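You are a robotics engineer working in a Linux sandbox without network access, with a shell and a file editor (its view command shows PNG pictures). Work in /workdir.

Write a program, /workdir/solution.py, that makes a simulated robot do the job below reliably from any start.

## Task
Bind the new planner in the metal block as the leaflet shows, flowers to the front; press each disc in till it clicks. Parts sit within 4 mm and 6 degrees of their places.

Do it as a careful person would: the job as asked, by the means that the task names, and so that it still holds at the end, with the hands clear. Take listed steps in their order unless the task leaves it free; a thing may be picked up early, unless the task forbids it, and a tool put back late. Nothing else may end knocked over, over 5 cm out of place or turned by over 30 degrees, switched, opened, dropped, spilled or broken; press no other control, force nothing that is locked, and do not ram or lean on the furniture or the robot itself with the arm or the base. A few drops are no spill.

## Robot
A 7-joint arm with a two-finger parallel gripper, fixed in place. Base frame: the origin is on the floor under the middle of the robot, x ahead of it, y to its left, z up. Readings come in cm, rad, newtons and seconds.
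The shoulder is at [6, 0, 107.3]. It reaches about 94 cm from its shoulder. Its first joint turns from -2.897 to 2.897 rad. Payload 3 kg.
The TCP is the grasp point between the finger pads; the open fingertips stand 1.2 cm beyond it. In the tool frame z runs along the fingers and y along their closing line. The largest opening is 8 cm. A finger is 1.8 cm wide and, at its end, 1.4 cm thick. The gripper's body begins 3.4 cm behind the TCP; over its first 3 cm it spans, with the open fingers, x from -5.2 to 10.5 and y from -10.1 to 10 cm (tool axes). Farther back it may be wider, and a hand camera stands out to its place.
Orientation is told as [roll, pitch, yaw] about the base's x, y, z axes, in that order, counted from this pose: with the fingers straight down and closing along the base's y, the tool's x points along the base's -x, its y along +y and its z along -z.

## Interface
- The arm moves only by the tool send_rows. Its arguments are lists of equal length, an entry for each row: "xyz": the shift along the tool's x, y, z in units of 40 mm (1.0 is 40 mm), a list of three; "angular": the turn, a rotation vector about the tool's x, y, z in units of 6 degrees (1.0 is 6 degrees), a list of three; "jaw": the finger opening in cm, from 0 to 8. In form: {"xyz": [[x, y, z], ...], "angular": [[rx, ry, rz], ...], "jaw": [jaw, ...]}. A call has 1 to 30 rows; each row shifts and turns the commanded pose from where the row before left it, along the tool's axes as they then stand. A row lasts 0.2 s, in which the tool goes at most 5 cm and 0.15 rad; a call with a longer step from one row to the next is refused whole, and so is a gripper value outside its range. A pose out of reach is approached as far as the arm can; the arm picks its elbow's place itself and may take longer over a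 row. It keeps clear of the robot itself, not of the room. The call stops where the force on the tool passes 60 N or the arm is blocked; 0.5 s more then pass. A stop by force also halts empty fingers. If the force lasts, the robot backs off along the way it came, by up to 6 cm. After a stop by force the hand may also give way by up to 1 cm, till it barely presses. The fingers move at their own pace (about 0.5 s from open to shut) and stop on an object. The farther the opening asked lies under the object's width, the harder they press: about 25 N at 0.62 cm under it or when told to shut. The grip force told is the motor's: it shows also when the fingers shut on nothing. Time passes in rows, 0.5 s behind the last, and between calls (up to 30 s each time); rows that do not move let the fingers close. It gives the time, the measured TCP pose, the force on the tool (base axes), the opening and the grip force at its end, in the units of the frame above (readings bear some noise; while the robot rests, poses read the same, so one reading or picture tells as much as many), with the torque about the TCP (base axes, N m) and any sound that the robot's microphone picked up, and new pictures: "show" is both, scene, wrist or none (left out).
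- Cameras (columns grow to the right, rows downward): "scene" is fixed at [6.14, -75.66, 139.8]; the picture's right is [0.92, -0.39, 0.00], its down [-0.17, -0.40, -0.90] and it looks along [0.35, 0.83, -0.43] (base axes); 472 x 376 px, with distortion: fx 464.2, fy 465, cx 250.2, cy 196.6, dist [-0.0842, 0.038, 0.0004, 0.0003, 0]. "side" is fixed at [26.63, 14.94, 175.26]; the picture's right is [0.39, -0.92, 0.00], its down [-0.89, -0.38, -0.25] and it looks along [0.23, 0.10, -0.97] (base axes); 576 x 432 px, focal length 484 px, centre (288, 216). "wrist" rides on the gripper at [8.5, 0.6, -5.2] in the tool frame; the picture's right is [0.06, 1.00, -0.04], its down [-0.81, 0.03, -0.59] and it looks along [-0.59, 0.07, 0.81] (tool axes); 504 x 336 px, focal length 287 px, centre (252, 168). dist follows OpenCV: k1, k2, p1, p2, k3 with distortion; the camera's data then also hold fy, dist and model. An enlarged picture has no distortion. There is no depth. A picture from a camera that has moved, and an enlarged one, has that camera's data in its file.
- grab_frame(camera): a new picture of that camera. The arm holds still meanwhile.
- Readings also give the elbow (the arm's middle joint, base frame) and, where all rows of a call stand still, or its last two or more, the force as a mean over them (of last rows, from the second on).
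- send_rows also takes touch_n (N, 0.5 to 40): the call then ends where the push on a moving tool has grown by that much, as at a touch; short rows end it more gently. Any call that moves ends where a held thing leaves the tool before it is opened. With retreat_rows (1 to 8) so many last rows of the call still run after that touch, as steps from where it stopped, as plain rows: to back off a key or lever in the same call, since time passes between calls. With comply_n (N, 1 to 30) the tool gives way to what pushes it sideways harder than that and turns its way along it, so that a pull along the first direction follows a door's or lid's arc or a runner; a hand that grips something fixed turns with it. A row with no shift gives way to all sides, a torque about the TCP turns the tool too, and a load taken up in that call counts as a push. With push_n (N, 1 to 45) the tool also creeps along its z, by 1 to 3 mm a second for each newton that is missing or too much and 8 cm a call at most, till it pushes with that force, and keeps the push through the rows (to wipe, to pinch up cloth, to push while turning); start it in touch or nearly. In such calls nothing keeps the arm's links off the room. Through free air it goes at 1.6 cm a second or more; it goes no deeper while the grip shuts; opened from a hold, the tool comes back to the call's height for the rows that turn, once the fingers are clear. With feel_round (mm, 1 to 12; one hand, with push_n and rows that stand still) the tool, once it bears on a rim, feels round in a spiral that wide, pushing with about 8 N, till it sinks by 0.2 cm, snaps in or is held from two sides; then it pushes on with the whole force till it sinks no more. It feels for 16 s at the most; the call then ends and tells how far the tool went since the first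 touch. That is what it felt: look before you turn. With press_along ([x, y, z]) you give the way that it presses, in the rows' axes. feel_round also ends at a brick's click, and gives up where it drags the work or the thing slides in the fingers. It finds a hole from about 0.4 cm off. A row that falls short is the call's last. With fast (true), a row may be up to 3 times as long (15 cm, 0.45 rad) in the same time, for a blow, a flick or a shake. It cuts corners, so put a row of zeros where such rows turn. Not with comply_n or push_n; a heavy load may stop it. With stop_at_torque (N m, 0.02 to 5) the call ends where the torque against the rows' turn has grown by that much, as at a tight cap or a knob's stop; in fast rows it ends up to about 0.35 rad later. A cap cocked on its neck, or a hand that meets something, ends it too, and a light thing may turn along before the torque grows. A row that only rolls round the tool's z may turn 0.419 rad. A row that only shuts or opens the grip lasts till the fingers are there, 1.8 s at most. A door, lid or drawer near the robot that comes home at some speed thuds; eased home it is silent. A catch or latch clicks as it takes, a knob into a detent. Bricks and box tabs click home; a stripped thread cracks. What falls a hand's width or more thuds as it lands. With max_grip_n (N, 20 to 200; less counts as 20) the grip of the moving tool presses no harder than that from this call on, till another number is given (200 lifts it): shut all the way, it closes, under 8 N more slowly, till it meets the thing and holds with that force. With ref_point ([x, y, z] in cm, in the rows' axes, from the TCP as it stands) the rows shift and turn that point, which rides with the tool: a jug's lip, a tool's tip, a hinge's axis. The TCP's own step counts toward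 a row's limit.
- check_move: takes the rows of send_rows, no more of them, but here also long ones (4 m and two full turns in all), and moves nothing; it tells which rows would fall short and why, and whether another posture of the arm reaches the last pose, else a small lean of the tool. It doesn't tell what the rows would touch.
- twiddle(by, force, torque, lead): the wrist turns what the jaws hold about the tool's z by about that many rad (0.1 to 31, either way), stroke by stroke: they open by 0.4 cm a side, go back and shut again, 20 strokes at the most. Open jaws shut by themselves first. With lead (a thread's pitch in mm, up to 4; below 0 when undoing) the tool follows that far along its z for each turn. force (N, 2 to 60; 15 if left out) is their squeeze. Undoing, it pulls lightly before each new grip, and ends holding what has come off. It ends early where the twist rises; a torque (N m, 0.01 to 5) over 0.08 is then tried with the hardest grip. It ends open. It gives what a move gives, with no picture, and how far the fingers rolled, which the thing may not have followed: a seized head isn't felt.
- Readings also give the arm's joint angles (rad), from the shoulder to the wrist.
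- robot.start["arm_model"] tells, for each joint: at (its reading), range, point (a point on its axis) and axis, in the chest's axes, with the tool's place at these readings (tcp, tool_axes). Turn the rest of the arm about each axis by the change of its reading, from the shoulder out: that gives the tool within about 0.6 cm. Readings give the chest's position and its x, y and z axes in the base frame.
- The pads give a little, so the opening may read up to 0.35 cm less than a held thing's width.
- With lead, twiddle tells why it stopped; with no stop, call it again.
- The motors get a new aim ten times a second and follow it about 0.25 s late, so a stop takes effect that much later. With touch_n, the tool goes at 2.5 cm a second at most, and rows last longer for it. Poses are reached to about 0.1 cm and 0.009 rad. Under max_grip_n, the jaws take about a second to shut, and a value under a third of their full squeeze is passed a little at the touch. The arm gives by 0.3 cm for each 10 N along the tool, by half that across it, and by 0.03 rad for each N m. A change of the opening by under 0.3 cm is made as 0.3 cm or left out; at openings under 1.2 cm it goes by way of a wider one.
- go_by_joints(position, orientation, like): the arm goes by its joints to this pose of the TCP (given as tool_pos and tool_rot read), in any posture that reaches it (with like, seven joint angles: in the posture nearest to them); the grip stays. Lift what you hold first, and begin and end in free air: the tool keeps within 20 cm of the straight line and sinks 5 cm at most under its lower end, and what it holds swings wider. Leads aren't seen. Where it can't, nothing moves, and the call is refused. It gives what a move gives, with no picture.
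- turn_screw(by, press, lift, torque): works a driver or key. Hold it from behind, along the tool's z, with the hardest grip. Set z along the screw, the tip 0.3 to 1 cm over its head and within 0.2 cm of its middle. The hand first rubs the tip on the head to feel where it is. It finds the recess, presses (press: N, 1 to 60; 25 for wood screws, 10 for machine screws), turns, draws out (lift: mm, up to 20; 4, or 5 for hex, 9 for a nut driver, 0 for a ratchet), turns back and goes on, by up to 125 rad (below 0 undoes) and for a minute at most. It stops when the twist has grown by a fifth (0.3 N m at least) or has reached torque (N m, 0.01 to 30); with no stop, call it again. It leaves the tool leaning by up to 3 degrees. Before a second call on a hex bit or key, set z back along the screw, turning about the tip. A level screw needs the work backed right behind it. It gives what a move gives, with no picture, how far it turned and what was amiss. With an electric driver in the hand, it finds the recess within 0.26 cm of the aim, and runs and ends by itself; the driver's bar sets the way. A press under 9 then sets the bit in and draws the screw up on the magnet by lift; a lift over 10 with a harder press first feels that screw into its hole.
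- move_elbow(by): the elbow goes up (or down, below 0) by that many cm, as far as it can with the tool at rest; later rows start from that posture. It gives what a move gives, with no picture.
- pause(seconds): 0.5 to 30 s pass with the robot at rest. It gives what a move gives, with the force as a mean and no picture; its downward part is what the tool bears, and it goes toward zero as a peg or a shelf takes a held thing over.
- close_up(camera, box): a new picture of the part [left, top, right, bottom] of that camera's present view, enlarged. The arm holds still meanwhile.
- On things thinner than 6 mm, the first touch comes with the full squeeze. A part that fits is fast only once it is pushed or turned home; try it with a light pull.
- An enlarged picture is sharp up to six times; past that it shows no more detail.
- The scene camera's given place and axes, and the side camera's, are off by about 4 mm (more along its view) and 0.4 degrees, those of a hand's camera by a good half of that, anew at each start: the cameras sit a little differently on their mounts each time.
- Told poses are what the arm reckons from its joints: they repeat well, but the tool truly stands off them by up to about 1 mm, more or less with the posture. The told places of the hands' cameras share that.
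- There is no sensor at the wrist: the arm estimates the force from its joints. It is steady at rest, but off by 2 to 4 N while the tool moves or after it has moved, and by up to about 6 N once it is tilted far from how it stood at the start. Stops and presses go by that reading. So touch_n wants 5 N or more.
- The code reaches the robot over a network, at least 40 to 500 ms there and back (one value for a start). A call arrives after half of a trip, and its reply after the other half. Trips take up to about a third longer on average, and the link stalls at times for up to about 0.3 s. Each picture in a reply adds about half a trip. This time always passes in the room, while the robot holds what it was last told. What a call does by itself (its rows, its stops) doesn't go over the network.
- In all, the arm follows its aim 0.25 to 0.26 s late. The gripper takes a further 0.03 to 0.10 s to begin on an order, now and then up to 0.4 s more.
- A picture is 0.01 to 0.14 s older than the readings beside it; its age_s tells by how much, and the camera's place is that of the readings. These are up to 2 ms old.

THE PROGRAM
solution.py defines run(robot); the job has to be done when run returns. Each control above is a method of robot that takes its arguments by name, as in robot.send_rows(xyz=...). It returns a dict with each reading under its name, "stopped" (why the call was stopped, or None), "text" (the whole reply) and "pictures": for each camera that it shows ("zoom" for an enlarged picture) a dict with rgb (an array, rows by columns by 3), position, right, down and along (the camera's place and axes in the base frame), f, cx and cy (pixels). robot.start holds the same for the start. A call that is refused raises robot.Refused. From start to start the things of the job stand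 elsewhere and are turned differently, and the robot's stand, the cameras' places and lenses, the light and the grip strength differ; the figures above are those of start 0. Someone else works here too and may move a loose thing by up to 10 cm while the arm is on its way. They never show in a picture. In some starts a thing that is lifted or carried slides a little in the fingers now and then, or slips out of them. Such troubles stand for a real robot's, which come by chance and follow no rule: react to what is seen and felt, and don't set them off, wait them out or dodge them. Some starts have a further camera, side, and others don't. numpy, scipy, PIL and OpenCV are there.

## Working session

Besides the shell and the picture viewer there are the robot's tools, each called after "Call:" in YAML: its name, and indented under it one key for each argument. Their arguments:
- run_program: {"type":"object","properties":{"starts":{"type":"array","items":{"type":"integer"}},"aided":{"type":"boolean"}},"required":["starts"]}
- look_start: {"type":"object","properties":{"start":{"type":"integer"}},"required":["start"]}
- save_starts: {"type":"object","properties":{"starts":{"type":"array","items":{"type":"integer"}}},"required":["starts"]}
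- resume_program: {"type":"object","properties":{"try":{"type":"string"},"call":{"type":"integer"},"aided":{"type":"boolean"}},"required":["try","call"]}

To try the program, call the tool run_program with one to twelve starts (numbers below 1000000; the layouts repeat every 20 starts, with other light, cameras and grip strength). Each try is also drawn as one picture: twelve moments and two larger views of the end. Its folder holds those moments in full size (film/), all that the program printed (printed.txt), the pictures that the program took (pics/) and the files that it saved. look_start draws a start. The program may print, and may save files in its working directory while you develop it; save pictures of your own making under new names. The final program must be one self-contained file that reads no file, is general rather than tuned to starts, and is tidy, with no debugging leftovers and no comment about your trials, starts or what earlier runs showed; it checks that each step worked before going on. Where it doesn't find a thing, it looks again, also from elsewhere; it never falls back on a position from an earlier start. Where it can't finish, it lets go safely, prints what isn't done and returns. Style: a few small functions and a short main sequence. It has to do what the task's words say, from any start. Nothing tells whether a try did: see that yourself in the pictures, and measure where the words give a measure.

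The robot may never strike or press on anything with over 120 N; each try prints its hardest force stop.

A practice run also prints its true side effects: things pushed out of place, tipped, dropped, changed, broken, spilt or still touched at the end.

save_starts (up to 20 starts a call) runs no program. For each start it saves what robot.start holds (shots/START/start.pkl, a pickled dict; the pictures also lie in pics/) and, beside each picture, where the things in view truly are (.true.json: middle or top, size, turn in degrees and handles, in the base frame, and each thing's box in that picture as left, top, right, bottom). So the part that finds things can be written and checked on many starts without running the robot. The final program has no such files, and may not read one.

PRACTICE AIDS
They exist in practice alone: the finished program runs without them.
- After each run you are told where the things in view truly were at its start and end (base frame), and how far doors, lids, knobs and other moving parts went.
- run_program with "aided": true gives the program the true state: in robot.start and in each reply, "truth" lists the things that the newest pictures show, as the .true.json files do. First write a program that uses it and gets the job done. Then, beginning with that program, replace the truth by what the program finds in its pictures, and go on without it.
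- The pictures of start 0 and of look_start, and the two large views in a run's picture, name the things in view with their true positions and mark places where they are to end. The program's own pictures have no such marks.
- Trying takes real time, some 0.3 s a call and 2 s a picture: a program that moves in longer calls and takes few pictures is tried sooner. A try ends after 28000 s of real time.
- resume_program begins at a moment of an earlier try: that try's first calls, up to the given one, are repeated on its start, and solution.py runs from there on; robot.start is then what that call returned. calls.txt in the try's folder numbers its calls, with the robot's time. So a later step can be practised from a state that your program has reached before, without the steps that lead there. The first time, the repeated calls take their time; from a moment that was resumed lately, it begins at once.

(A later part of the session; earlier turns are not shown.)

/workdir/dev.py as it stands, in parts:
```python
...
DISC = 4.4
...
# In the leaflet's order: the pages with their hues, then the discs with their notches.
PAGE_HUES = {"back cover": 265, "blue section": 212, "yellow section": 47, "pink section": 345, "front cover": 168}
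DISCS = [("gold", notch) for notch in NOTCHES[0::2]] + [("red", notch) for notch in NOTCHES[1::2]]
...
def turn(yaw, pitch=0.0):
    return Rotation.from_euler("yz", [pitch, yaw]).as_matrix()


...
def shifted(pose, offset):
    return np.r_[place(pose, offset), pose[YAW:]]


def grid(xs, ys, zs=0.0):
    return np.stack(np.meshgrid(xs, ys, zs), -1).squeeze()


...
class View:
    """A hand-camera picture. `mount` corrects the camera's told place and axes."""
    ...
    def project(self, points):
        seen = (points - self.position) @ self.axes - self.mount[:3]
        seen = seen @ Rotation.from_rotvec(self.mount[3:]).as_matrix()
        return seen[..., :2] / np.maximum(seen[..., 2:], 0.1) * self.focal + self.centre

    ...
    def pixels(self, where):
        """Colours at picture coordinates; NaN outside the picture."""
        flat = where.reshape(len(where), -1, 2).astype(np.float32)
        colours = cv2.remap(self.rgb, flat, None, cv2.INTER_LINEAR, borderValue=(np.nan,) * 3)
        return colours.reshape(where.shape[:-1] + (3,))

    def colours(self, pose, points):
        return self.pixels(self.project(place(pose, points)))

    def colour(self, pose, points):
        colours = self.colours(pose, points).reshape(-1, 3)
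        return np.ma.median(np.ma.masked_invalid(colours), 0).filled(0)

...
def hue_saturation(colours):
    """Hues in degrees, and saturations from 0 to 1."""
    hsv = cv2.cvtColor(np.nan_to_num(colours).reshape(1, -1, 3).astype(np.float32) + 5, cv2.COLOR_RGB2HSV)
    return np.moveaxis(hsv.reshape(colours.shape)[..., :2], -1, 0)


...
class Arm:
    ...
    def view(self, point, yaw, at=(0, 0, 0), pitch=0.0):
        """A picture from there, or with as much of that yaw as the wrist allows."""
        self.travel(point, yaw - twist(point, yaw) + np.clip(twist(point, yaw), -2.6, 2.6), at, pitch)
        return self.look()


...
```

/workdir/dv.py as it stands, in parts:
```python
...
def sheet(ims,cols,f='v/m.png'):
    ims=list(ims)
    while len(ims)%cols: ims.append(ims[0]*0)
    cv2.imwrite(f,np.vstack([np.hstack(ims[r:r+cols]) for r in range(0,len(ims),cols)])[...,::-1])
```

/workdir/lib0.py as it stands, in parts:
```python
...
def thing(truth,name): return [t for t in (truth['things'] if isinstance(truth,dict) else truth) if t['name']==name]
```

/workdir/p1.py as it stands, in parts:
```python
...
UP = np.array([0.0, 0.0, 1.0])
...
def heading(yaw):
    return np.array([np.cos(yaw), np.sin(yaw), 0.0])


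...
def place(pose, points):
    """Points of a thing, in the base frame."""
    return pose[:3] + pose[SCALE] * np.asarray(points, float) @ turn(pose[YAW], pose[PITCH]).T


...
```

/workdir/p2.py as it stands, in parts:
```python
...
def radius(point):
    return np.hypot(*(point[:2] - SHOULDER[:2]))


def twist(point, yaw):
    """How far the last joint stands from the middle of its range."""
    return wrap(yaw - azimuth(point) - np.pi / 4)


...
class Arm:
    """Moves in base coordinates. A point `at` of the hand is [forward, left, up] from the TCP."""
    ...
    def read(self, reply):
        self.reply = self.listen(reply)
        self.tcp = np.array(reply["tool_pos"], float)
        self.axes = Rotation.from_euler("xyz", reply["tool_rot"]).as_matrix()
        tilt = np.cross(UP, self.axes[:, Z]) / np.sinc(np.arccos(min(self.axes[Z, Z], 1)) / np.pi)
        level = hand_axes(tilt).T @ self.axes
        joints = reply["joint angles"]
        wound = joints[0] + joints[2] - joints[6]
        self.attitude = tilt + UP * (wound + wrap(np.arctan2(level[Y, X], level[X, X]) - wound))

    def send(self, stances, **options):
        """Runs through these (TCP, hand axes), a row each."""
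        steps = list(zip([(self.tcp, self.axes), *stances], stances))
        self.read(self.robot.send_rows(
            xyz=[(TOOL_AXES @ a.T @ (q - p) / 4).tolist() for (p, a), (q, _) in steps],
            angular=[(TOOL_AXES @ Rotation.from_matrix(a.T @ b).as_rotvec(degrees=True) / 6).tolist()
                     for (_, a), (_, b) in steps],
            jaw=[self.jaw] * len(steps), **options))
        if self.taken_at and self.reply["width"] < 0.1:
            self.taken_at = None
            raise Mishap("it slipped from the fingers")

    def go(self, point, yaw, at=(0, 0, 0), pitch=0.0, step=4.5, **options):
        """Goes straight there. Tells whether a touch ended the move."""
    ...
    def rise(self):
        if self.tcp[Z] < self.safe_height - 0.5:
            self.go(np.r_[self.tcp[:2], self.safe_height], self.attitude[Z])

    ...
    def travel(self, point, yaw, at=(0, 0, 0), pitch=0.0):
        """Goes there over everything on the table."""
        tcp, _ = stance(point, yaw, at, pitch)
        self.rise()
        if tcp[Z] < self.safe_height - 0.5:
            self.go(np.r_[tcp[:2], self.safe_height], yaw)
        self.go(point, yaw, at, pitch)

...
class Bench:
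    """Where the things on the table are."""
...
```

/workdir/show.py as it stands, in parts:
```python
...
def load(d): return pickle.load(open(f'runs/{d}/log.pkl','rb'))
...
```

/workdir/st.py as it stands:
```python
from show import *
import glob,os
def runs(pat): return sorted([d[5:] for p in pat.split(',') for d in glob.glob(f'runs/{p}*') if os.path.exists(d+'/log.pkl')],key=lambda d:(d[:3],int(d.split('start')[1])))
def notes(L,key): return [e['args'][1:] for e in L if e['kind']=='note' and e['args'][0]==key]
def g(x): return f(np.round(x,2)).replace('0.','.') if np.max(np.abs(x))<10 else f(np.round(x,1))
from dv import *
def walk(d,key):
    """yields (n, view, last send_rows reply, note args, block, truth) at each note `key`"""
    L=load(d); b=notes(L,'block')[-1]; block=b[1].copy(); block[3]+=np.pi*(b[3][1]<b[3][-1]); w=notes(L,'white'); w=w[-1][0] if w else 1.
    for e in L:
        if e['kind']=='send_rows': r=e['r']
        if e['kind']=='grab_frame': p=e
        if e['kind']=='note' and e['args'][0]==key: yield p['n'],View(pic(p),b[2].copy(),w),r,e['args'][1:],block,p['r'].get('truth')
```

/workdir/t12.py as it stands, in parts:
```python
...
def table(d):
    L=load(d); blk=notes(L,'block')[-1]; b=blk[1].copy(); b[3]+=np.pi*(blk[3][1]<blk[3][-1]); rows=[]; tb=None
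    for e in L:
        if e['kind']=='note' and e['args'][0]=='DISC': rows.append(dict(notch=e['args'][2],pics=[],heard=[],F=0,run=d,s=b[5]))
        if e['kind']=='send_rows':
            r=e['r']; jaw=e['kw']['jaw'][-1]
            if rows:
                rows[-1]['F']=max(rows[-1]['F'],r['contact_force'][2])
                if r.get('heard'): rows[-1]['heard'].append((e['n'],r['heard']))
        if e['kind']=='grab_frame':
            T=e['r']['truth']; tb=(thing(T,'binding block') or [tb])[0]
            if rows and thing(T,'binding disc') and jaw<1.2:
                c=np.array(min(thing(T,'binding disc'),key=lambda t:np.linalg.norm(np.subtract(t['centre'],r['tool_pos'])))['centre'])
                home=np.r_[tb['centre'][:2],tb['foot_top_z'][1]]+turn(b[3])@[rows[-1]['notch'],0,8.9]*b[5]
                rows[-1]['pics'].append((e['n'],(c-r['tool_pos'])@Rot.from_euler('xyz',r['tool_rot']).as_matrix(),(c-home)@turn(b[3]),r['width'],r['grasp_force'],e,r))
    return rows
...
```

```bash
cd /workdir && grep -n "#D$" p2.py | cut -c1-170; cat > t23.py <<'EOF'
# first touch of each disc: miss by readings, true offset against the yellow section and the block
from t12 import *
rows=[]
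for d in runs(sys.argv[1]):
    L=load(d); B=notes(L,'block')
    if not B: continue
    blk=B[-1]; b=blk[1].copy(); b[3]+=np.pi*(blk[3][1]<blk[3][-1]); first=False; r=None
    for e in L:
        if e['kind']=='send_rows': r=e['r']
        if e['kind']=='note' and e['args'][0]=='DISC': first=True
        if e['kind']=='note' and e['args'][0]=='touch' and first and r.get('truth'):
            first=False; T=r['truth']; D=thing(T,'binding disc'); Bl=thing(T,'binding block'); Ye=thing(T,'yellow section')
            if not(D and Bl and Ye): continue
            c=np.array(min(D,key=lambda t:np.linalg.norm(np.subtract(t['centre'],r['tool_pos'])))['centre'])
            off=(c-Bl[0]['centre'])@turn(b[3]); ye=(np.array(Ye[0]['centre'])-Bl[0]['centre'])@turn(b[3])
            rows.append((d,e['n'],e['args'][1],e['args'][2][1],off[1],ye[1],Ye[0]['tilt']))
A=np.array([r[2:] for r in rows],float)
print(len(A),'reading miss sd',A[:,1].std().round(3),'mean',A[:,1].mean().round(3),'true sd',A[:,2].std().round(3),'mean',A[:,2].mean().round(3),'resid sd',(A[:,2]-A[:,1]).std().round(3), 'corr',np.corrcoef(A[:,1],A[:,2])[0,1].round(2))
print(np.histogram(abs(A[:,2]),np.arange(0,.45,.05))[0], np.histogram(abs(A[:,1]),np.arange(0,.45,.05))[0])
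for r in rows:
    if abs(r[4])>.2: print(r[0],r[1],r[2],g(np.array(r[3:6])),r[6])
EOF
python3 t23.py 028,031,033,034,035,036
```

```text
144:        note("settled", miss @ self.axes, askew)  #D
214:            note("guess", what, reach, score, pose)  #D
239:            note("block", share, pose, arm.mount, {-1: front, 1: back})  #D
247:        note("white", arm.white)  #D
280:        note("check block", share, (pose - self.block)[:3] @ turn(pose[YAW]), pose[YAW] - self.block[YAW])  #D
286:            note("refind", share, pose)  #D
305:            note("holder", share, pose)  #D
362:    front.share = share  #D
380:    note("edge", front.share, share, page)  #D
401:        note('over')  #D
405:        note("sunk", mouth[Z] - arm.tcp[Z] - foot[Z], depth)  #D
419:        note("seated", name, share, pose - home, page_name(view, size, pose))  #D
452:    note("rolled", share, rolled, disc)  #D
458:    note("pre disc", share)  #D
474:    note("load", arm.reply["contact_force"][Z])  #D
486:        note("touch", arm.snaps > snaps, (arm.tcp + arm.axes @ at - home[:3]) @ turn(home[YAW]))  #D
489:            note("press", arm.snaps > snaps, aside, force)  #D
512:        note("fingertips")  #D
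541:            note("PAGE", name)  #D
545:            note("DISC", colour, notch)  #D
552:    arm.jaw = arm.jaw and OPEN  #D
553:    arm.view(bench.block, bench.across(), (8, 0, -28), 0.6)  #DTraceback (most recent call last):
  File "/workdir/t23.py", line 16, in <module>
    rows.append((d,e['n'],e['args'][1],e['args'][2][1],off[1],ye[1],Ye[0]['tilt']))
                   ~^^^^^
KeyError: 'n'
```

```bash
cd /workdir && sed -i "s/if e\['kind'\]=='send_rows': r=e\['r'\]/if e['kind']=='send_rows': r=e['r']; n=e['n']/; s/rows.append((d,e\['n'\]/rows.append((d,n/" t23.py && python3 t23.py 028,031,033,034,035,036
```

```text
248 reading miss sd 0.063 mean 0.003 true sd 0.098 mean 0.006 resid sd 0.093 corr 0.41
[93 88 34 19 10  4  0  0] [130  97  18   3   0   0   0   0]
028_start157 250 False [.07 .21 .] 0
028_start225 388 True [. .21 .14] 0
031_start229 509 False [.16 .22 .] 0
031_start229 541 False [.01 -.26 .] 0
033_start238 341 True [.02 .21 .] 0
033_start238 477 False [.04 .29 .] 0
033_start238 543 True [.04 .21 .07] 0
033_start238 611 True [-.03 .22 .] 0
034_start239 503 False [-.08 -.26 .] 0
035_start231 396 True [.04 .22 .07] 0
035_start236 412 True [.01 -.22 -.1] 0
035_start243 352 False [-.1 -.22 .] 0
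036_start157 476 False [.15 .25 -.06] 0
036_start252 309 False [-.01 -.22 .] 0
```

```bash
cd /workdir
cp p1.py p1_036.py; cp p2.py p2_036.py; ls runs | grep -E '^0(29|30)'; for d in runs/029* runs/030*; do echo $d; cat $d/printed.txt | cut -c1-200; done; cat e11.py; python3 - <<'EOF'
import pickle,glob
p=glob.glob('shots/*/start.pkl')[0]
s=pickle.load(open(p,'rb')); print(s['arm_model'])
EOF
```

```text
029_start157
030_start157
runs/029_start157
{'name': 'binding disc', 'centre': [36.1, 32.4, 75.0], 'size': [0.4, 4.5, 4.5], 'yaw': -49.0, 'tilt': 90, 'foot_top_z': [74.8, 75.2]}
down [36.12 32.46 76.04] [-1.2 -0.8 -0.5] 6.03 0.1 [-0.06 -0.02 -1.04] 90 True
grip [36.12 32.47 76.06] [-1.2 -0.8 -0.3] 4.26 48.9 [-0.07 -0.02 -1.06] 90 True
up [36.05 32.43 79.5 ] [ 0.3 -0.9  0.2] 4.26 49.2 [-0.05  0.02 -1.  ] 90 False
-0.3 [36.51 37.88 78.32] [-0.7 -0.2 -0.5] 4.26 49.1 [-0.07 -0.04 -1.02] 90 False
0 [36.5  37.88 77.88] [-0.5 -0.2 -0.1] 4.26 48.3 [-0.07 -0.05 -1.08] 90 False
0.2 [36.52 37.88 77.79] [-4.1  0.1  8.5] 4.26 49.0 [-0.08 -0.02 -0.99] 91 False
0.4 [36.56 37.93 77.2 ] [-2.9 -0.7  9.8] 4.26 48.4 [-0.01 -0.04 -1.  ] 100 False
0.6 [36.61 37.97 77.05] [-8.8 -2.7 15.8] 4.26 48.3 [-0.06 -0.03 -1.05] 102 False
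up [36.6  38.06 79.92] [-1.4 -0.7 -0.8] 4.26 48.3 [-0.04 -0.04 -1.02] 102 False
runs/030_start157
40 [0.18 0.06 5.99] 39.4 tips 1.5 [0.22, -0.19, -0.08] [ 0.2  0.6  0.   2.4  0.  -0.6 -3.2]
50 [1.52 0.2  4.83] 39.7 tips 1.46 [0.17, 0.04, 0.0] [ 0.2  0.7  0.   2.4 -0.  -0.6 -3.1]
60 [1.89 0.32 5.06] 40.2 tips 1.38 [0.16, -0.09, -0.12] [ 0.2  0.7  0.   2.3  0.  -0.6 -3.2]
70 [2.22 0.39 5.19] 40.2 tips 1.26 [0.21, -0.16, -0.12] [ 0.1  0.7  0.1  2.3  0.1 -0.6 -3.2]
-20 [0.04 0.01 1.48] 19.9 tips 1.44 [0.31, -0.2, -0.01] [ 0.2  0.6  0.   2.3  0.3 -0.1 -0.2]
-30 [0.05 0.01 1.5 ] 29.9 tips 1.49 [0.32, 0.12, -0.03] [ 0.1  0.7  0.2  2.3  0.2 -0.4 -0.3]
-40 [0.1  0.01 7.07] 40.0 tips 1.5 [0.06, 0.0, 0.03] [ 0.2  0.6  0.1  2.4  0.1 -0.6 -0.1]
-50 [1.52 0.45 4.32] 39.8 tips 1.46 [0.23, -0.15, -0.1] [ 0.2  0.7  0.   2.3  0.  -0.6 -0. ]

def note(*a): pass
def run(robot):
    arm=Arm.__new__(Arm); arm.robot=robot; arm.jaw=0.; arm.taken_at=None; arm.snaps=arm.pops=0; arm.read(robot.start); arm.safe_height=103
    table=74.8; arm.jaw=4.4
    p=np.r_[62,12,table]
    for yaw,pitches in ((azimuth(p)+np.pi,(40,50,60,70)),(azimuth(p),(-20,-30,-40,-50))):
        arm.travel(p+14*UP,yaw)
        for a in pitches:
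            arm.go(p+10*UP,yaw,pitch=np.radians(a))
            arm.go(p+(4 if a>0 else 7)*UP,yaw,pitch=np.radians(a),step=1,touch_n=8)
            if not arm.reply['stopped']: arm.go(p,yaw,pitch=np.radians(a),step=.25,touch_n=7)
            print(a,np.round(arm.tcp-p,2),np.round(np.degrees(np.arccos(arm.axes[2,2])),1),'tips',round(1.2*np.cos(np.radians(a))+.9*abs(np.sin(np.radians(a))),2),arm.reply['moment'],np.round(arm.reply['joint angles'],1))
            arm.go(p+10*UP,yaw,pitch=np.radians(a))
    arm.rise()
{'at': [1.25786, -0.60947, 0.01501, 2.57995, 0.00925, 1.17059, 1.26624], 'range': [[-2.86234, 2.86234], [-1.72788, 1.72788], [-2.86234, 2.86234], [0.10472, 3.03687], [-2.86234, 2.86234], [-0.57596, 3.12414], [-3.64774, 2.07694]], 'point': [[6.0, 0.0, 0.0], [6.0, 0.0, 0.0], [0.43, -17.21, 25.91], [2.4, -10.74, 30.63], [13.88, 26.1, 23.29], [13.88, 26.1, 23.29], [16.52, 34.5, 12.59]], 'axis': [[0.0, 0.0, 1.0], [-0.9514, 0.3079, 0.0], [-0.1762, -0.5446, 0.82], [-0.9551, 0.2961, -0.0086], [0.276, 0.8789, -0.3891], [-0.9541, 0.2996, -0.0001], [0.0002, 0.0004, -1.0]], 'slides': [False, False, False, False, False, False, False], 'tcp': [16.52, 34.5, 2.59], 'tool_axes': [[-1.0, -0.0004, -0.0002], [-0.0004, 1.0, 0.0004], [0.0002, 0.0004, -1.0]]}
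```

View /workdir/runs/036_start255/film.png

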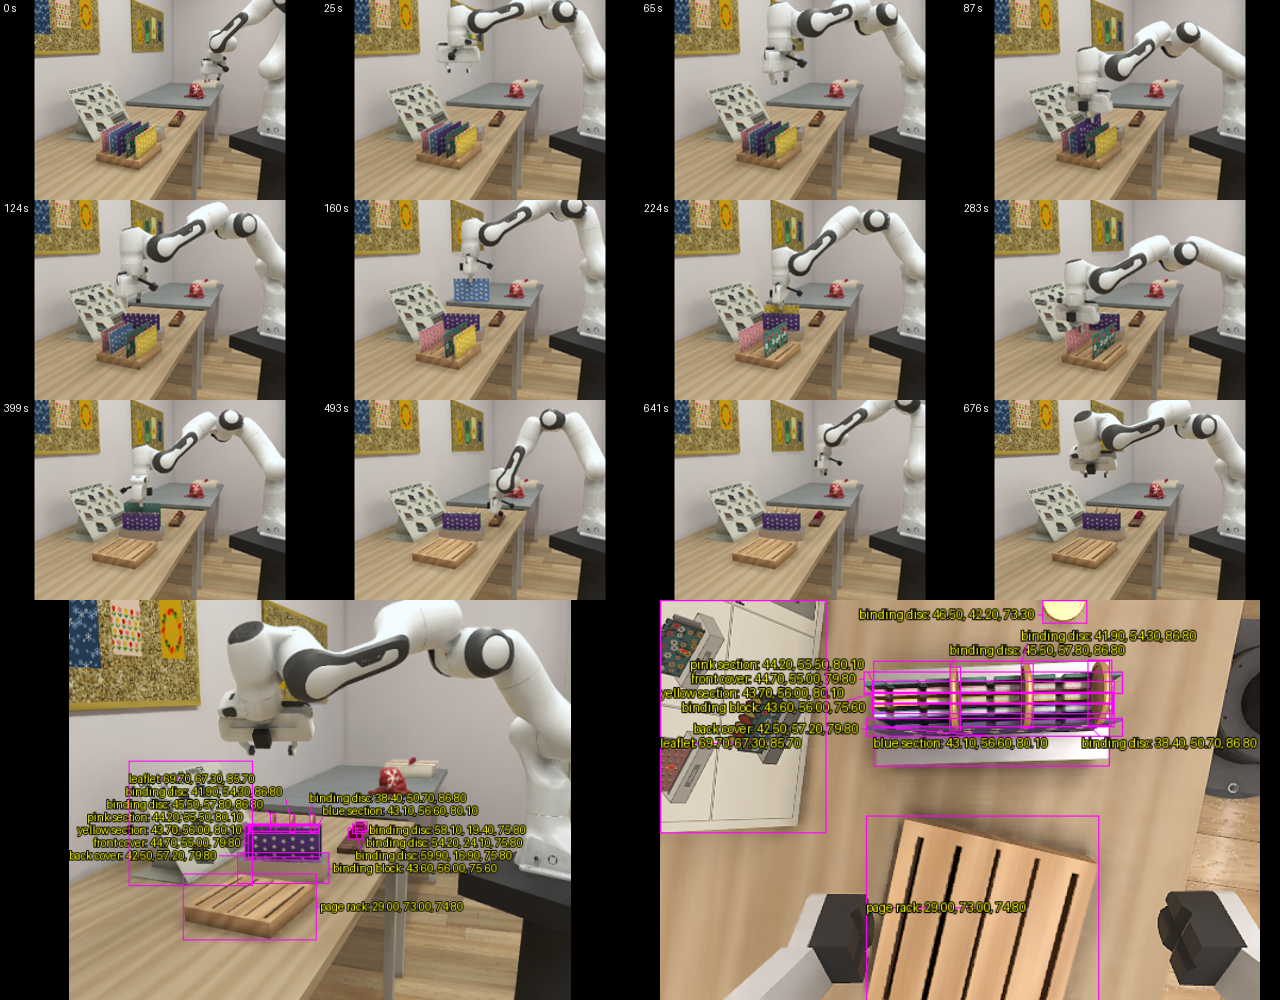

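```bash
cd /workdir
cat spy.py; cat h1.py; tail -25 runs/036_start255/calls.txt | cut -c1-100; cat dv.py | head -30; sed -n 1,25p show.py
```

```text
# ---- development logging
import pickle, traceback, time
LOG = []
def note(*a):
    LOG.append(dict(kind='note', args=copy.deepcopy(a)))
class Spy:
    def __init__(s, robot):
        s._r = robot; s.start = robot.start; s.Refused = robot.Refused; s.n = 0
        LOG.append(dict(kind='start', truth=robot.start.get('truth')))
    def __getattr__(s, name):
        def call(**kw):
            r = getattr(s._r, name)(**kw); s.n += 1
            e = {k: v for k, v in r.items() if k != 'pictures'}
            for cam, pic in (r.get('pictures') or {}).items():
                e['pic'] = dict(pic, rgb=cv2.imencode('.png', pic['rgb'])[1])
            LOG.append(dict(kind=name, n=s.n, kw=kw, r=e))
            return r
        return call
_run = run
def run(robot):
    try:
        _run(Spy(robot))
    except Exception:
        traceback.print_exc(); print(traceback.format_exc()[-600:])
    pickle.dump(LOG, open('log.pkl', 'wb'))

import random
_rng=np.random.default_rng(5)
def _kick(pose,d=None):
    a=_rng.uniform(0,7); d=_rng.uniform(3,10) if d is None else d
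    q=pose.copy(); q[:3]+=d*heading(a); q[YAW]+=_rng.uniform(-.2,.2); note('KICK',q-pose); return q
_ip,_id,_tp,_td=insert_page,insert_disc,take_page,take_disc
_c=dict(ip=0,id=0,tp=0,td=0)
def insert_page(arm,bench,*a):
    global _rng
    _c['ip']+=1
    if _c['ip']==1: _rng=np.random.default_rng(int(bench.block[0]*1000)%9999)
    if _c['ip'] in(1,5): bench.block=_kick(bench.block)
    if _c['ip']==2: bench.check_block(bench.block[YAW]+a[2]); raise Mishap('fake')
    return _ip(arm,bench,*a)
def insert_disc(arm,bench,*a):
    _c['id']+=1
    if _c['id']==4: bench.block=_kick(bench.block)
    if _c['id']==2: bench.check_block(bench.block[YAW]+np.pi/2); raise Mishap('fake')
    return _id(arm,bench,*a)
def take_page(arm,bench,*a):
    _c['tp']+=1
    if _c['tp']==4: bench.rack=_kick(bench.rack)
    return _tp(arm,bench,*a)
def take_disc(arm,bench,*a):
    _c['td']+=1
    if _c['td']==5: bench.holder=_kick(bench.holder)
    return _td(arm,bench,*a)
369 632.7 s grab_frame
370 638.5 s send_rows
371 638.8 s grab_frame
372 641.2 s send_rows
373 642.6 s send_rows
374 642.9 s grab_frame
375 644.8 s send_rows
376 647.9 s send_rows
377 648.1 s grab_frame
378 650.6 s send_rows
379 650.8 s grab_frame
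380 653.3 s send_rows
381 653.6 s grab_frame
382 656.1 s send_rows
383 656.3 s grab_frame
384 658.8 s send_rows
385 659.1 s grab_frame
386 665.9 s send_rows
387 666.2 s grab_frame
388 668.5 s send_rows
389 669.9 s send_rows
390 670.1 s grab_frame
391 672.2 s send_rows
392 675.9 s send_rows
393 676.1 s grab_frame
from p1 import *
def draw(v,pose,model,k=2,box=None):
    im=cv2.resize(np.clip(v.rgb,0,255).astype(np.uint8),None,fx=k,fy=k,interpolation=cv2.INTER_CUBIC)
    at,n,f,ins=find_edges(v,pose,model,2); m=v.project(place(pose,model[:,:3])); e=v.project(place(pose,model[:,3:6]))
    for a,b,c,nn,ok,i in zip(m,e,at,n,f,ins):
        if not i: continue
        good=ok and abs((a-c)@nn)<1.2
        P=lambda p:tuple(int(x) for x in ((p+.5)*k-.5)*16)
        cv2.line(im,P(a-(b-a)*.6),P(a+(b-a)*.6),(0,255,0) if good else (255,0,0),1,cv2.LINE_AA,4)
    if box is not None: im=im[box[1]*k:box[3]*k,box[0]*k:box[2]*k]
    return im
def sheet(ims,cols,f='v/m.png'):
    ims=list(ims)
    while len(ims)%cols: ims.append(ims[0]*0)
    cv2.imwrite(f,np.vstack([np.hstack(ims[r:r+cols]) for r in range(0,len(ims),cols)])[...,::-1])
import sys,pickle,numpy as np,cv2
np.set_printoptions(precision=3,suppress=True,linewidth=200)
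STD=('t','tool_pos','tool_rot','contact_force','moment','width','grasp_force','joint angles','elbow',"joints allow a turn about the tool's z of",'chest position','chest axes')
def load(d): return pickle.load(open(f'runs/{d}/log.pkl','rb'))
def pic(e): p=dict(e['r']['pic']); p['rgb']=cv2.imdecode(p['rgb'],1); return p
def f(a):
    if isinstance(a,(float,np.floating)): return f'{a:.3f}'.rstrip('0')
    if isinstance(a,np.ndarray) and a.ndim==0: return f(float(a))
    if isinstance(a,(np.ndarray,list,tuple)): return '['+' '.join(f(x) for x in a)+']'
    if isinstance(a,dict): return '{'+' '.join(f'{k}:{f(v)}' for k,v in a.items())+'}'
    return str(a)
def extra(r): return [l for l in r['text'].split('\n') if l.split(':')[0] not in STD and 'as a mean' not in l and 'mean' not in l.split(':')[0]]
if __name__=='__main__':
    L=load(sys.argv[1]); lo,hi=(int(sys.argv[2]),int(sys.argv[3])) if len(sys.argv)>3 else (0,9999); full=len(sys.argv)>4; n=0
    for e in L:
        n=e.get('n',n)
        if not lo<=n<=hi: continue
        if e['kind']=='note': print(n,*map(f,e['args']))
        elif e['kind']=='send_rows':
            r=e['r']
            if full or r['stopped'] or extra(r): print(n,'  >',r['t'],r['tool_pos'],r['tool_rot'],'F',r['contact_force'],'w',r['width'],extra(r))
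        elif full and 'r' in e: print(n,'  ',e['kind'])
```

```bash
cd /workdir && cat > t24.py <<'EOF'
# pictures showing a flat disc
from t12 import *
ims=[]
for d in ['036_start255','036_start224','028_start157']:
    L=load(d); k=0
    for e in L[::-1]:
        if e['kind']=='grab_frame':
            D=[t for t in thing(e['r']['truth'],'binding disc') if t['foot_top_z'][1]-t['foot_top_z'][0]<1]
            if D:
                p=pic(e); v=View(p,np.zeros(6)); u=v.project(np.array(D[0]['centre']))
                if 30<u[0]<470 and 30<u[1]<300:
                    k+=1
                    if k in(2,3): ims.append(p['rgb']); print(d,e['n'],u.round(),v.pixels(u[None]))
sheet(ims,2)
EOF
python3 t24.py
```

```text
036_start255 383 [67. 34.] [[232.281 180.    110.719]]
036_start255 381 [263.  95.] [[254.   205.   129.75]]
036_start224 386 [424. 153.] [[254.816 254.818 158.662]]
036_start224 382 [151.  66.] [[254.438 214.492 113.348]]
028_start157 503 [251.  50.] [[177.     86.25   95.125]]
028_start157 493 [239.  58.] [[156.773  64.312  76.367]]
```

View /workdir/v/m.png

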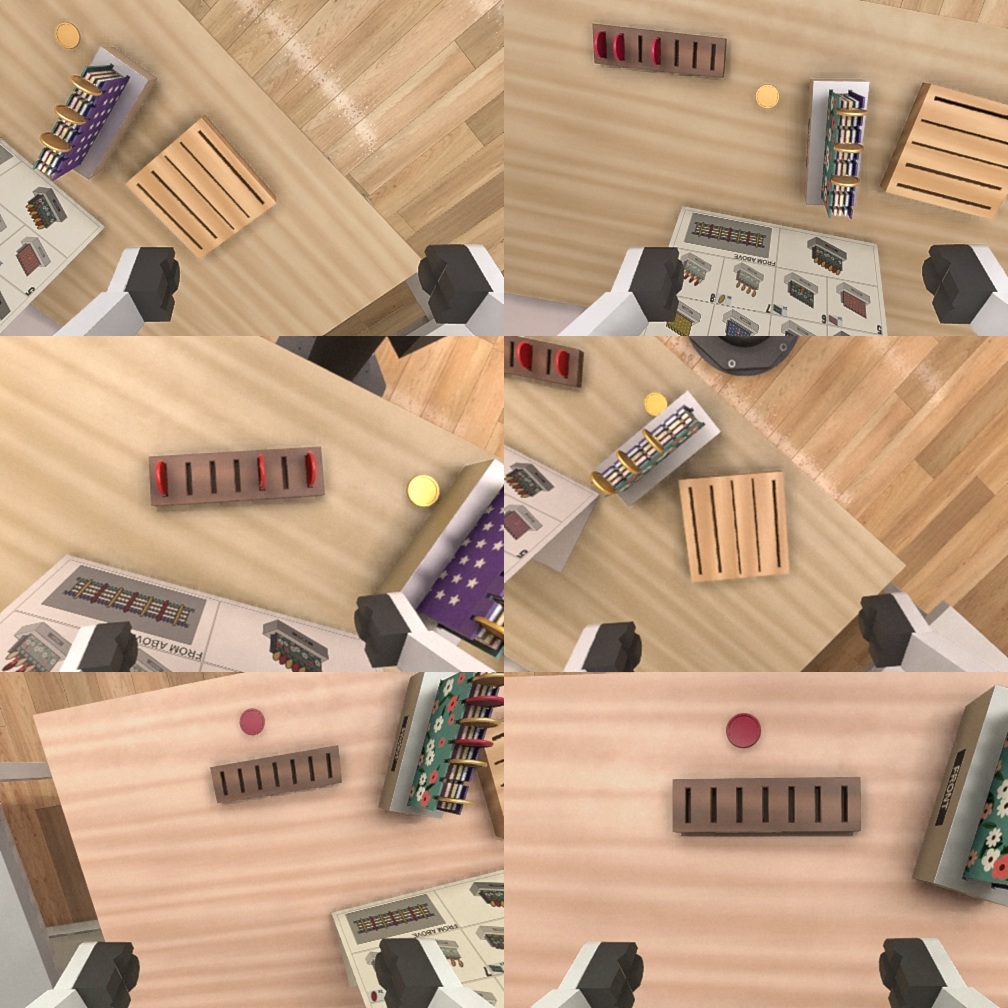

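```bash
cd /workdir && cat > t25.py <<'EOF'
# ring detector on overview pictures
from t12 import *
from multiprocessing import Pool
def spot_flat_disc(view, table):
    frame, cells = view.frame(table + 0.5), grid(*[np.arange(-250, 250) / 5] * 2)
    plan = cv2.GaussianBlur(np.log(view.colours(frame, cells) + 20), (0, 0), 0.7)
    across, along = np.nan_to_num(np.gradient(plan, axis=(0, 1)))
    edges = np.sum((along + 1j * across) ** 2, 2)
    spokes = grid(*[np.arange(-12, 13) / 5] * 2) @ [1, 1j, 0]
    ring = spokes ** 2 * (abs(abs(spokes) - DISC / 2) < 0.15)
    score = sum(cv2.filter2D(part(edges / (abs(edges) + 4e-4)), -1, part(ring / abs(ring).sum())) for part in (np.real, np.imag))
    return score.max(), shifted(frame, cells.reshape(-1, 3)[score.argmax()])
def job(d):
    L=load(d); b=notes(L,'block')[-1]; w=notes(L,'white')[-1][0]; table=b[1][2]-5*b[1][5]; o=[]; fp=[]
    for e in L:
        if e['kind']=='grab_frame' and e['r']['pic']['position'][2]>table+45:
            v=View(pic(e),b[2],w); s,p=spot_flat_disc(v,table)
            D=[t for t in thing(e['r']['truth'],'binding disc') if t['foot_top_z'][1]-t['foot_top_z'][0]<1]
            hs=hue_saturation(v.colour(p,grid([-1,0,1],[-1,0,1])))
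            if D and np.linalg.norm(p[:2]-D[0]['centre'][:2])<1: o.append(f"{g(s)}{g(p[:2]-D[0]['centre'][:2])}h{hs[0]:.0f}s{g(hs[1])}")
            else: fp.append(s); o+=['miss']*bool(D)
    return f"{d} false {g(max(fp))} "+' '.join(o)
with Pool(4) as P: print(*P.map(job,runs(sys.argv[1])),sep='\n')
EOF
python3 t25.py 036,028
```

```text
028_start130 false .56 
028_start131 false .66 
028_start136 false .67 
028_start157 false .66 miss .99[-.2 -.24]h349s.49 .99[-.25 -.23]h348s.58 miss miss miss .98[-.24 -.26]h349s.47 miss miss
028_start210 false .57 
028_start221 false .6 
028_start222 false .56 
028_start223 false .5 
028_start224 false .72 miss miss miss miss miss miss miss miss miss
028_start225 false .68 
028_start226 false .54 
028_start227 false .58 
036_start157 false .69 
036_start224 false .65 miss .93[-.14 .12]h75s.31 .96[.02 .03]h59s.41 .82[.19 -.04]h46s.52 miss miss .95[.02 .11]h92s.14 .82[.18 -.24]h49s.5 miss
036_start251 false .67 
036_start252 false .59 
036_start253 false .64 
036_start254 false .56 
036_start255 false .64 miss .89[-.08 .01]h39s.47 .87[. -.03]h38s.48 miss miss .9[.03 -.08]h40s.47 .92[.08 -.02]h40s.46 .89[-.01 -.05]h37s.49 miss
036_start256 false .64 
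036_start257 false .63 
036_start258 false .58 
036_start259 false .56 
036_start260 false .58 
```

```bash
cd /workdir && cat edlib.py; sed -n 288,312p p2.py; sed -n 432,530p p2.py | grep -n "note(" ; cat > mk.py <<'EOF'
# mk.py RUN : prints a restore(robot) that rebuilds arm and bench of that run, for resume experiments
from st import *
L=load(sys.argv[1]); b=notes(L,'block')[-1]; block=b[1].copy(); block[3]+=np.pi*(b[3][1]<b[3][-1]); w=notes(L,'white')[-1][0]
H=[a[1] for a in notes(L,'holder') if a[0]>.8][-1]
print(f'''
def restore(robot):
    arm=Arm.__new__(Arm); arm.robot=robot; arm.jaw=8.; arm.taken_at=None; arm.snaps=arm.pops=0; arm.read(robot.start)
    arm.mount=np.array({b[2].tolist()}); arm.white=np.array({w.tolist()}); arm.eye=np.array([-8.5,.6,5.2])
    bench=Bench(arm); bench.block=np.array({block.tolist()}); bench.scale=bench.block[5]; bench.table=bench.block[2]-5*bench.scale
    bench.holder=np.array({H.tolist()}); arm.safe_height=bench.table+29
    return arm,bench
''')
EOF
cat > e13.py <<'EOF'

def note(*a): pass
RIM_GRIP=-1.0*UP; LEAN=-0.3
def run(robot):
    arm,bench=restore(robot)
    T=robot.grab_frame(camera='wrist')['truth']
    d=min([t for t in T if t['name']=='binding disc'],key=lambda t:t['centre'][2]); c=np.array(d['centre'])
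    def st(tag):
        T=arm.reply['truth']; t=min([t for t in T if t['name']=='binding disc'],key=lambda t:np.linalg.norm(np.subtract(t['centre'],arm.tcp)))
        print(tag,np.round(arm.reply['contact_force']@turn(arm.attitude[2])),arm.reply['width'],round(arm.reply['grasp_force']),np.round((t['centre']-arm.tcp)@arm.axes,2),t['tilt'],int(bool(arm.reply['stopped'])),*[t['centre'][:2] for t in T if t['name']=='binding block'])
    local=(c-bench.block[:3])@turn(bench.block[3]); yaw=bench.block[3]+np.sign(local[1])*np.pi/2
    print(twist(c,yaw))
    c=c+0.3*heading(yaw); yaw+=np.pi
    arm.jaw=6.; arm.travel(c+18*UP,yaw,RIM_GRIP); arm.go(c+UP,yaw,RIM_GRIP,step=.5,touch_n=8); st('near')
    arm.go(c-UP,yaw,RIM_GRIP,step=.15,touch_n=7); st('down')
    arm.jaw=3.; arm.send([(arm.tcp,arm.axes)]*2,max_grip_n=20); st('grip')
    arm.go(arm.tcp+3.5*UP,yaw,step=1); st('up')
    corners=[(place(bench.block,[sx*11,sy*4.5,0]),bench.block[3]+np.arctan2(-sy,-sx)) for sx,sy in product((-1,1),repeat=2)]
    corner,yaw=min(sorted(corners,key=lambda c:radius(c[0]))[:2],key=lambda c:abs(twist(*c)))
    P=lambda back,up: corner-back*heading(yaw)+up*UP
    arm.travel(P(5,1),yaw,RIM_GRIP,LEAN)
    for back,up in ((1.4,1),(1.4,-.3),(1.4,-.8),(1.1,-1.4),(.7,-1.6),(.3,-1.7),(.1,-1.7),(3,-1.7)):
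        arm.go(P(back,up),yaw,RIM_GRIP,LEAN,step=.3,touch_n=12); st((back,up))
    robot.grab_frame(camera='wrist'); robot.grab_frame(camera='scene')
    arm.rise()
EOF
(cat p1.py p2.py; python3 mk.py 036_start224; cat e13.py) > solution.py; tail -3 runs/036_start224/calls.txt
```

```text
def rep(s,a,b):
    assert s.count(a)==1,(s.count(a),a); return s.replace(a,b)
def between(s,a,b,new):
    i=s.index(a); j=s.index(b,i) if b else len(s); return s[:i]+new+s[j:]
                self.block = pose
                return
            guess = pose
        raise Trouble("the block was not found")

    def find_disc(self, colour):
        """The pose of the holder's seat that most clearly has a disc of this colour."""
        for guess in self.guesses(f"{colour} disc", self.holder, lambda view: spot_holder(view, self.table), 0.4):
            above = self.arm.view(guess, easier(guess, guess[YAW] + np.pi / 2), (8, 0, -28), 0.6)
            self.arm.untwist()
            seen = spot_holder(above, self.table)[1]
            if np.linalg.norm(seen[:2] - guess[:2]) < 12:
                guess = seen
            yaw = easier(guess, guess[YAW] + np.pi / 2)
            front = self.arm.view(guess, yaw, (4, 0, -17))
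            height = self.table + HOLDER[Z] * self.scale
            share, pose = fit_holder(front, np.r_[guess[:2], height, yaw - np.pi / 2, 0, self.scale])
            note("holder", share, pose)  #D
            if share > 0.8:
                self.holder = pose
                score, seat = best((disc_score((above, front), pose, seat, colour), seat) for seat in SEATS)
                if score > 1.9:
                    return shifted(pose, [seat, 0, DISC_RISE])


21:    note("rolled", share, rolled, disc)  #D
27:    note("pre disc", share)  #D
43:    note("load", arm.reply["contact_force"][Z])  #D
55:        note("touch", arm.snaps > snaps, (arm.tcp + arm.axes @ at - home[:3]) @ turn(home[YAW]))  #D
58:            note("press", arm.snaps > snaps, aside, force)  #D
81:        note("fingertips")  #D
390 639.3 s send_rows
391 642.1 s send_rows
392 642.4 s grab_frame
```

Call:
resume_program:
  try: "036_start224"
  call: 392
  aided: true

```text
start 224: the program ran to its end; ended at 686 s after 22 calls; force stops 0; side effects: bind disc4 is still touched; picture: runs/037_start224/film.png
truly, at the start (base frame, cm): binding block middle [26.6, 49.0, 75.7], turned -153.0 degrees; front cover middle [16.2, 66.5, 79.9], turned -98.0 degrees; pink section middle [20.3, 66.0, 79.6], turned 82.0 degrees; yellow section middle [8.5, 67.6, 79.6], turned 82.0 degrees; blue section middle [24.2, 65.5, 79.6], turned 82.0 degrees; back cover middle [12.3, 67.0, 79.9], turned -98.0 degrees; binding disc middle [53.2, 25.8, 75.9], turned 160.0 degrees; binding disc middle [44.7, 29.3, 75.9], turned -22.0 degrees; binding disc middle [41.8, 30.5, 75.9], turned 155.0 degrees; binding disc middle [39.0, 31.7, 75.9], turned 158.0 degrees; binding disc middle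 [50.3, 27.0, 75.9], turned -22.0 degrees; binding disc middle [56.0, 24.7, 75.9], turned 158.0 degrees; binding disc middle [47.5, 28.2, 75.9], turned 158.0 degrees; page rack middle [16.3, 66.5, 74.9], turned -98.0 degrees
truly, at the end (base frame, cm): binding block middle [26.7, 49.3, 75.7], turned -154.0 degrees; front cover middle [26.1, 50.7, 79.9], turned -154.0 degrees; pink section middle [26.4, 50.0, 80.3], turned 26.0 degrees; yellow section middle [26.8, 49.3, 80.3], turned 26.0 degrees; blue section middle [27.1, 48.5, 80.3], turned 26.0 degrees; back cover middle [27.4, 48.0, 79.9], turned -154.0 degrees; binding disc middle [29.1, 50.4, 87.0], turned -154.0 degrees; binding disc middle [44.6, 29.2, 75.9], turned -22.0 degrees; binding disc middle [24.5, 48.2, 87.0], turned -154.0 degrees; binding disc middle [39.0, 31.5, 75.9], turned 158.0 degrees; binding disc middle [18.1, 37.5, 101.1], turned -119.0 degrees; binding disc middle [56.0, 24.6, 75.9], turned 158.0 degrees; binding disc middle [33.6, 52.6, 87.0], turned -154.0 degrees; page rack middle [16.2, 66.5, 74.9], turned -97.0 degrees; disc rack middle [47.5, 28.2, 74.1], turned -22.0 degrees
-3.003465758098055
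near [-1.  1.  1.] 6.0 0 [ 0.32 -0.09 -2.04] 90 0 [26.6, 49.0]
down [-1.  4.  3.] 6.01 1 [ 0.28  0.01 -1.03] 90 1 [26.6, 49.0]
grip [-1.  3. -0.] 4.19 16 [ 0.29 -0.04 -1.04] 90 0 [26.6, 49.0]
up [-1.  2.  1.] 4.19 16 [ 0.27 -0.03 -1.01] 90 0 [26.6, 49.0]
(1.4, 1) [-3. -1.  1.] 4.19 16 [ 0.33 -0.07 -1.04] 76 0 [26.6, 49.0]
(1.4, -0.3) [-3. -0.  6.] 4.19 17 [ 0.34  0.03 -0.96] 74 0 [26.6, 49.0]
(1.4, -0.8) [-3. -1.  4.] 4.19 16 [ 0.31 -0.   -0.98] 59 0 [26.6, 49.0]
(1.1, -1.4) [-5.  0.  5.] 4.18 16 [ 0.36  0.03 -0.94] 47 0 [26.6, 49.0]
(0.7, -1.6) [-8. -0.  3.] 4.18 16 [ 0.36  0.02 -0.89] 41 0 [26.6, 49.1]
(0.3, -1.7) [-8.  2. -0.] 4.18 15 [ 0.34  0.04 -0.99] 39 0 [26.7, 49.2]
(0.1, -1.7) [-10.   2.  -1.] 4.17 15 [ 0.35  0.02 -0.96] 39 0 [26.7, 49.3]
(3, -1.7) [-2. -1.  0.] 4.17 15 [ 0.34  0.03 -0.95] 39 0 [26.7, 49.3]
```

```bash
cd /workdir && ls runs/037_start224 runs/037_start224/pics runs/037_start224/film | head -40; python3 - <<'EOF'
import cv2,glob,numpy as np
F=sorted(glob.glob('/workdir/runs/037_start224/pics/*.png'))[-2:]
ims=[cv2.imread(f) for f in F]; h=max(i.shape[0] for i in ims)
cv2.imwrite('/workdir/v/m.png',np.hstack([cv2.copyMakeBorder(i,0,h-i.shape[0],0,0,0) for i in ims]))
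EOF
```

```text
runs/037_start224:
calls.txt
film
film.png
pics
printed.txt
solution.py

runs/037_start224/film:
00_0s.png
01_26s.png
02_66s.png
03_89s.png
04_130s.png
05_165s.png
06_236s.png
07_297s.png
08_412s.png
09_509s.png
10_669s.png
11_686s.png

runs/037_start224/pics:
441_wrist.json
441_wrist.png
442_wrist.json
442_wrist.png
462_wrist.json
462_wrist.png
463_scene.json
463_scene.png
```

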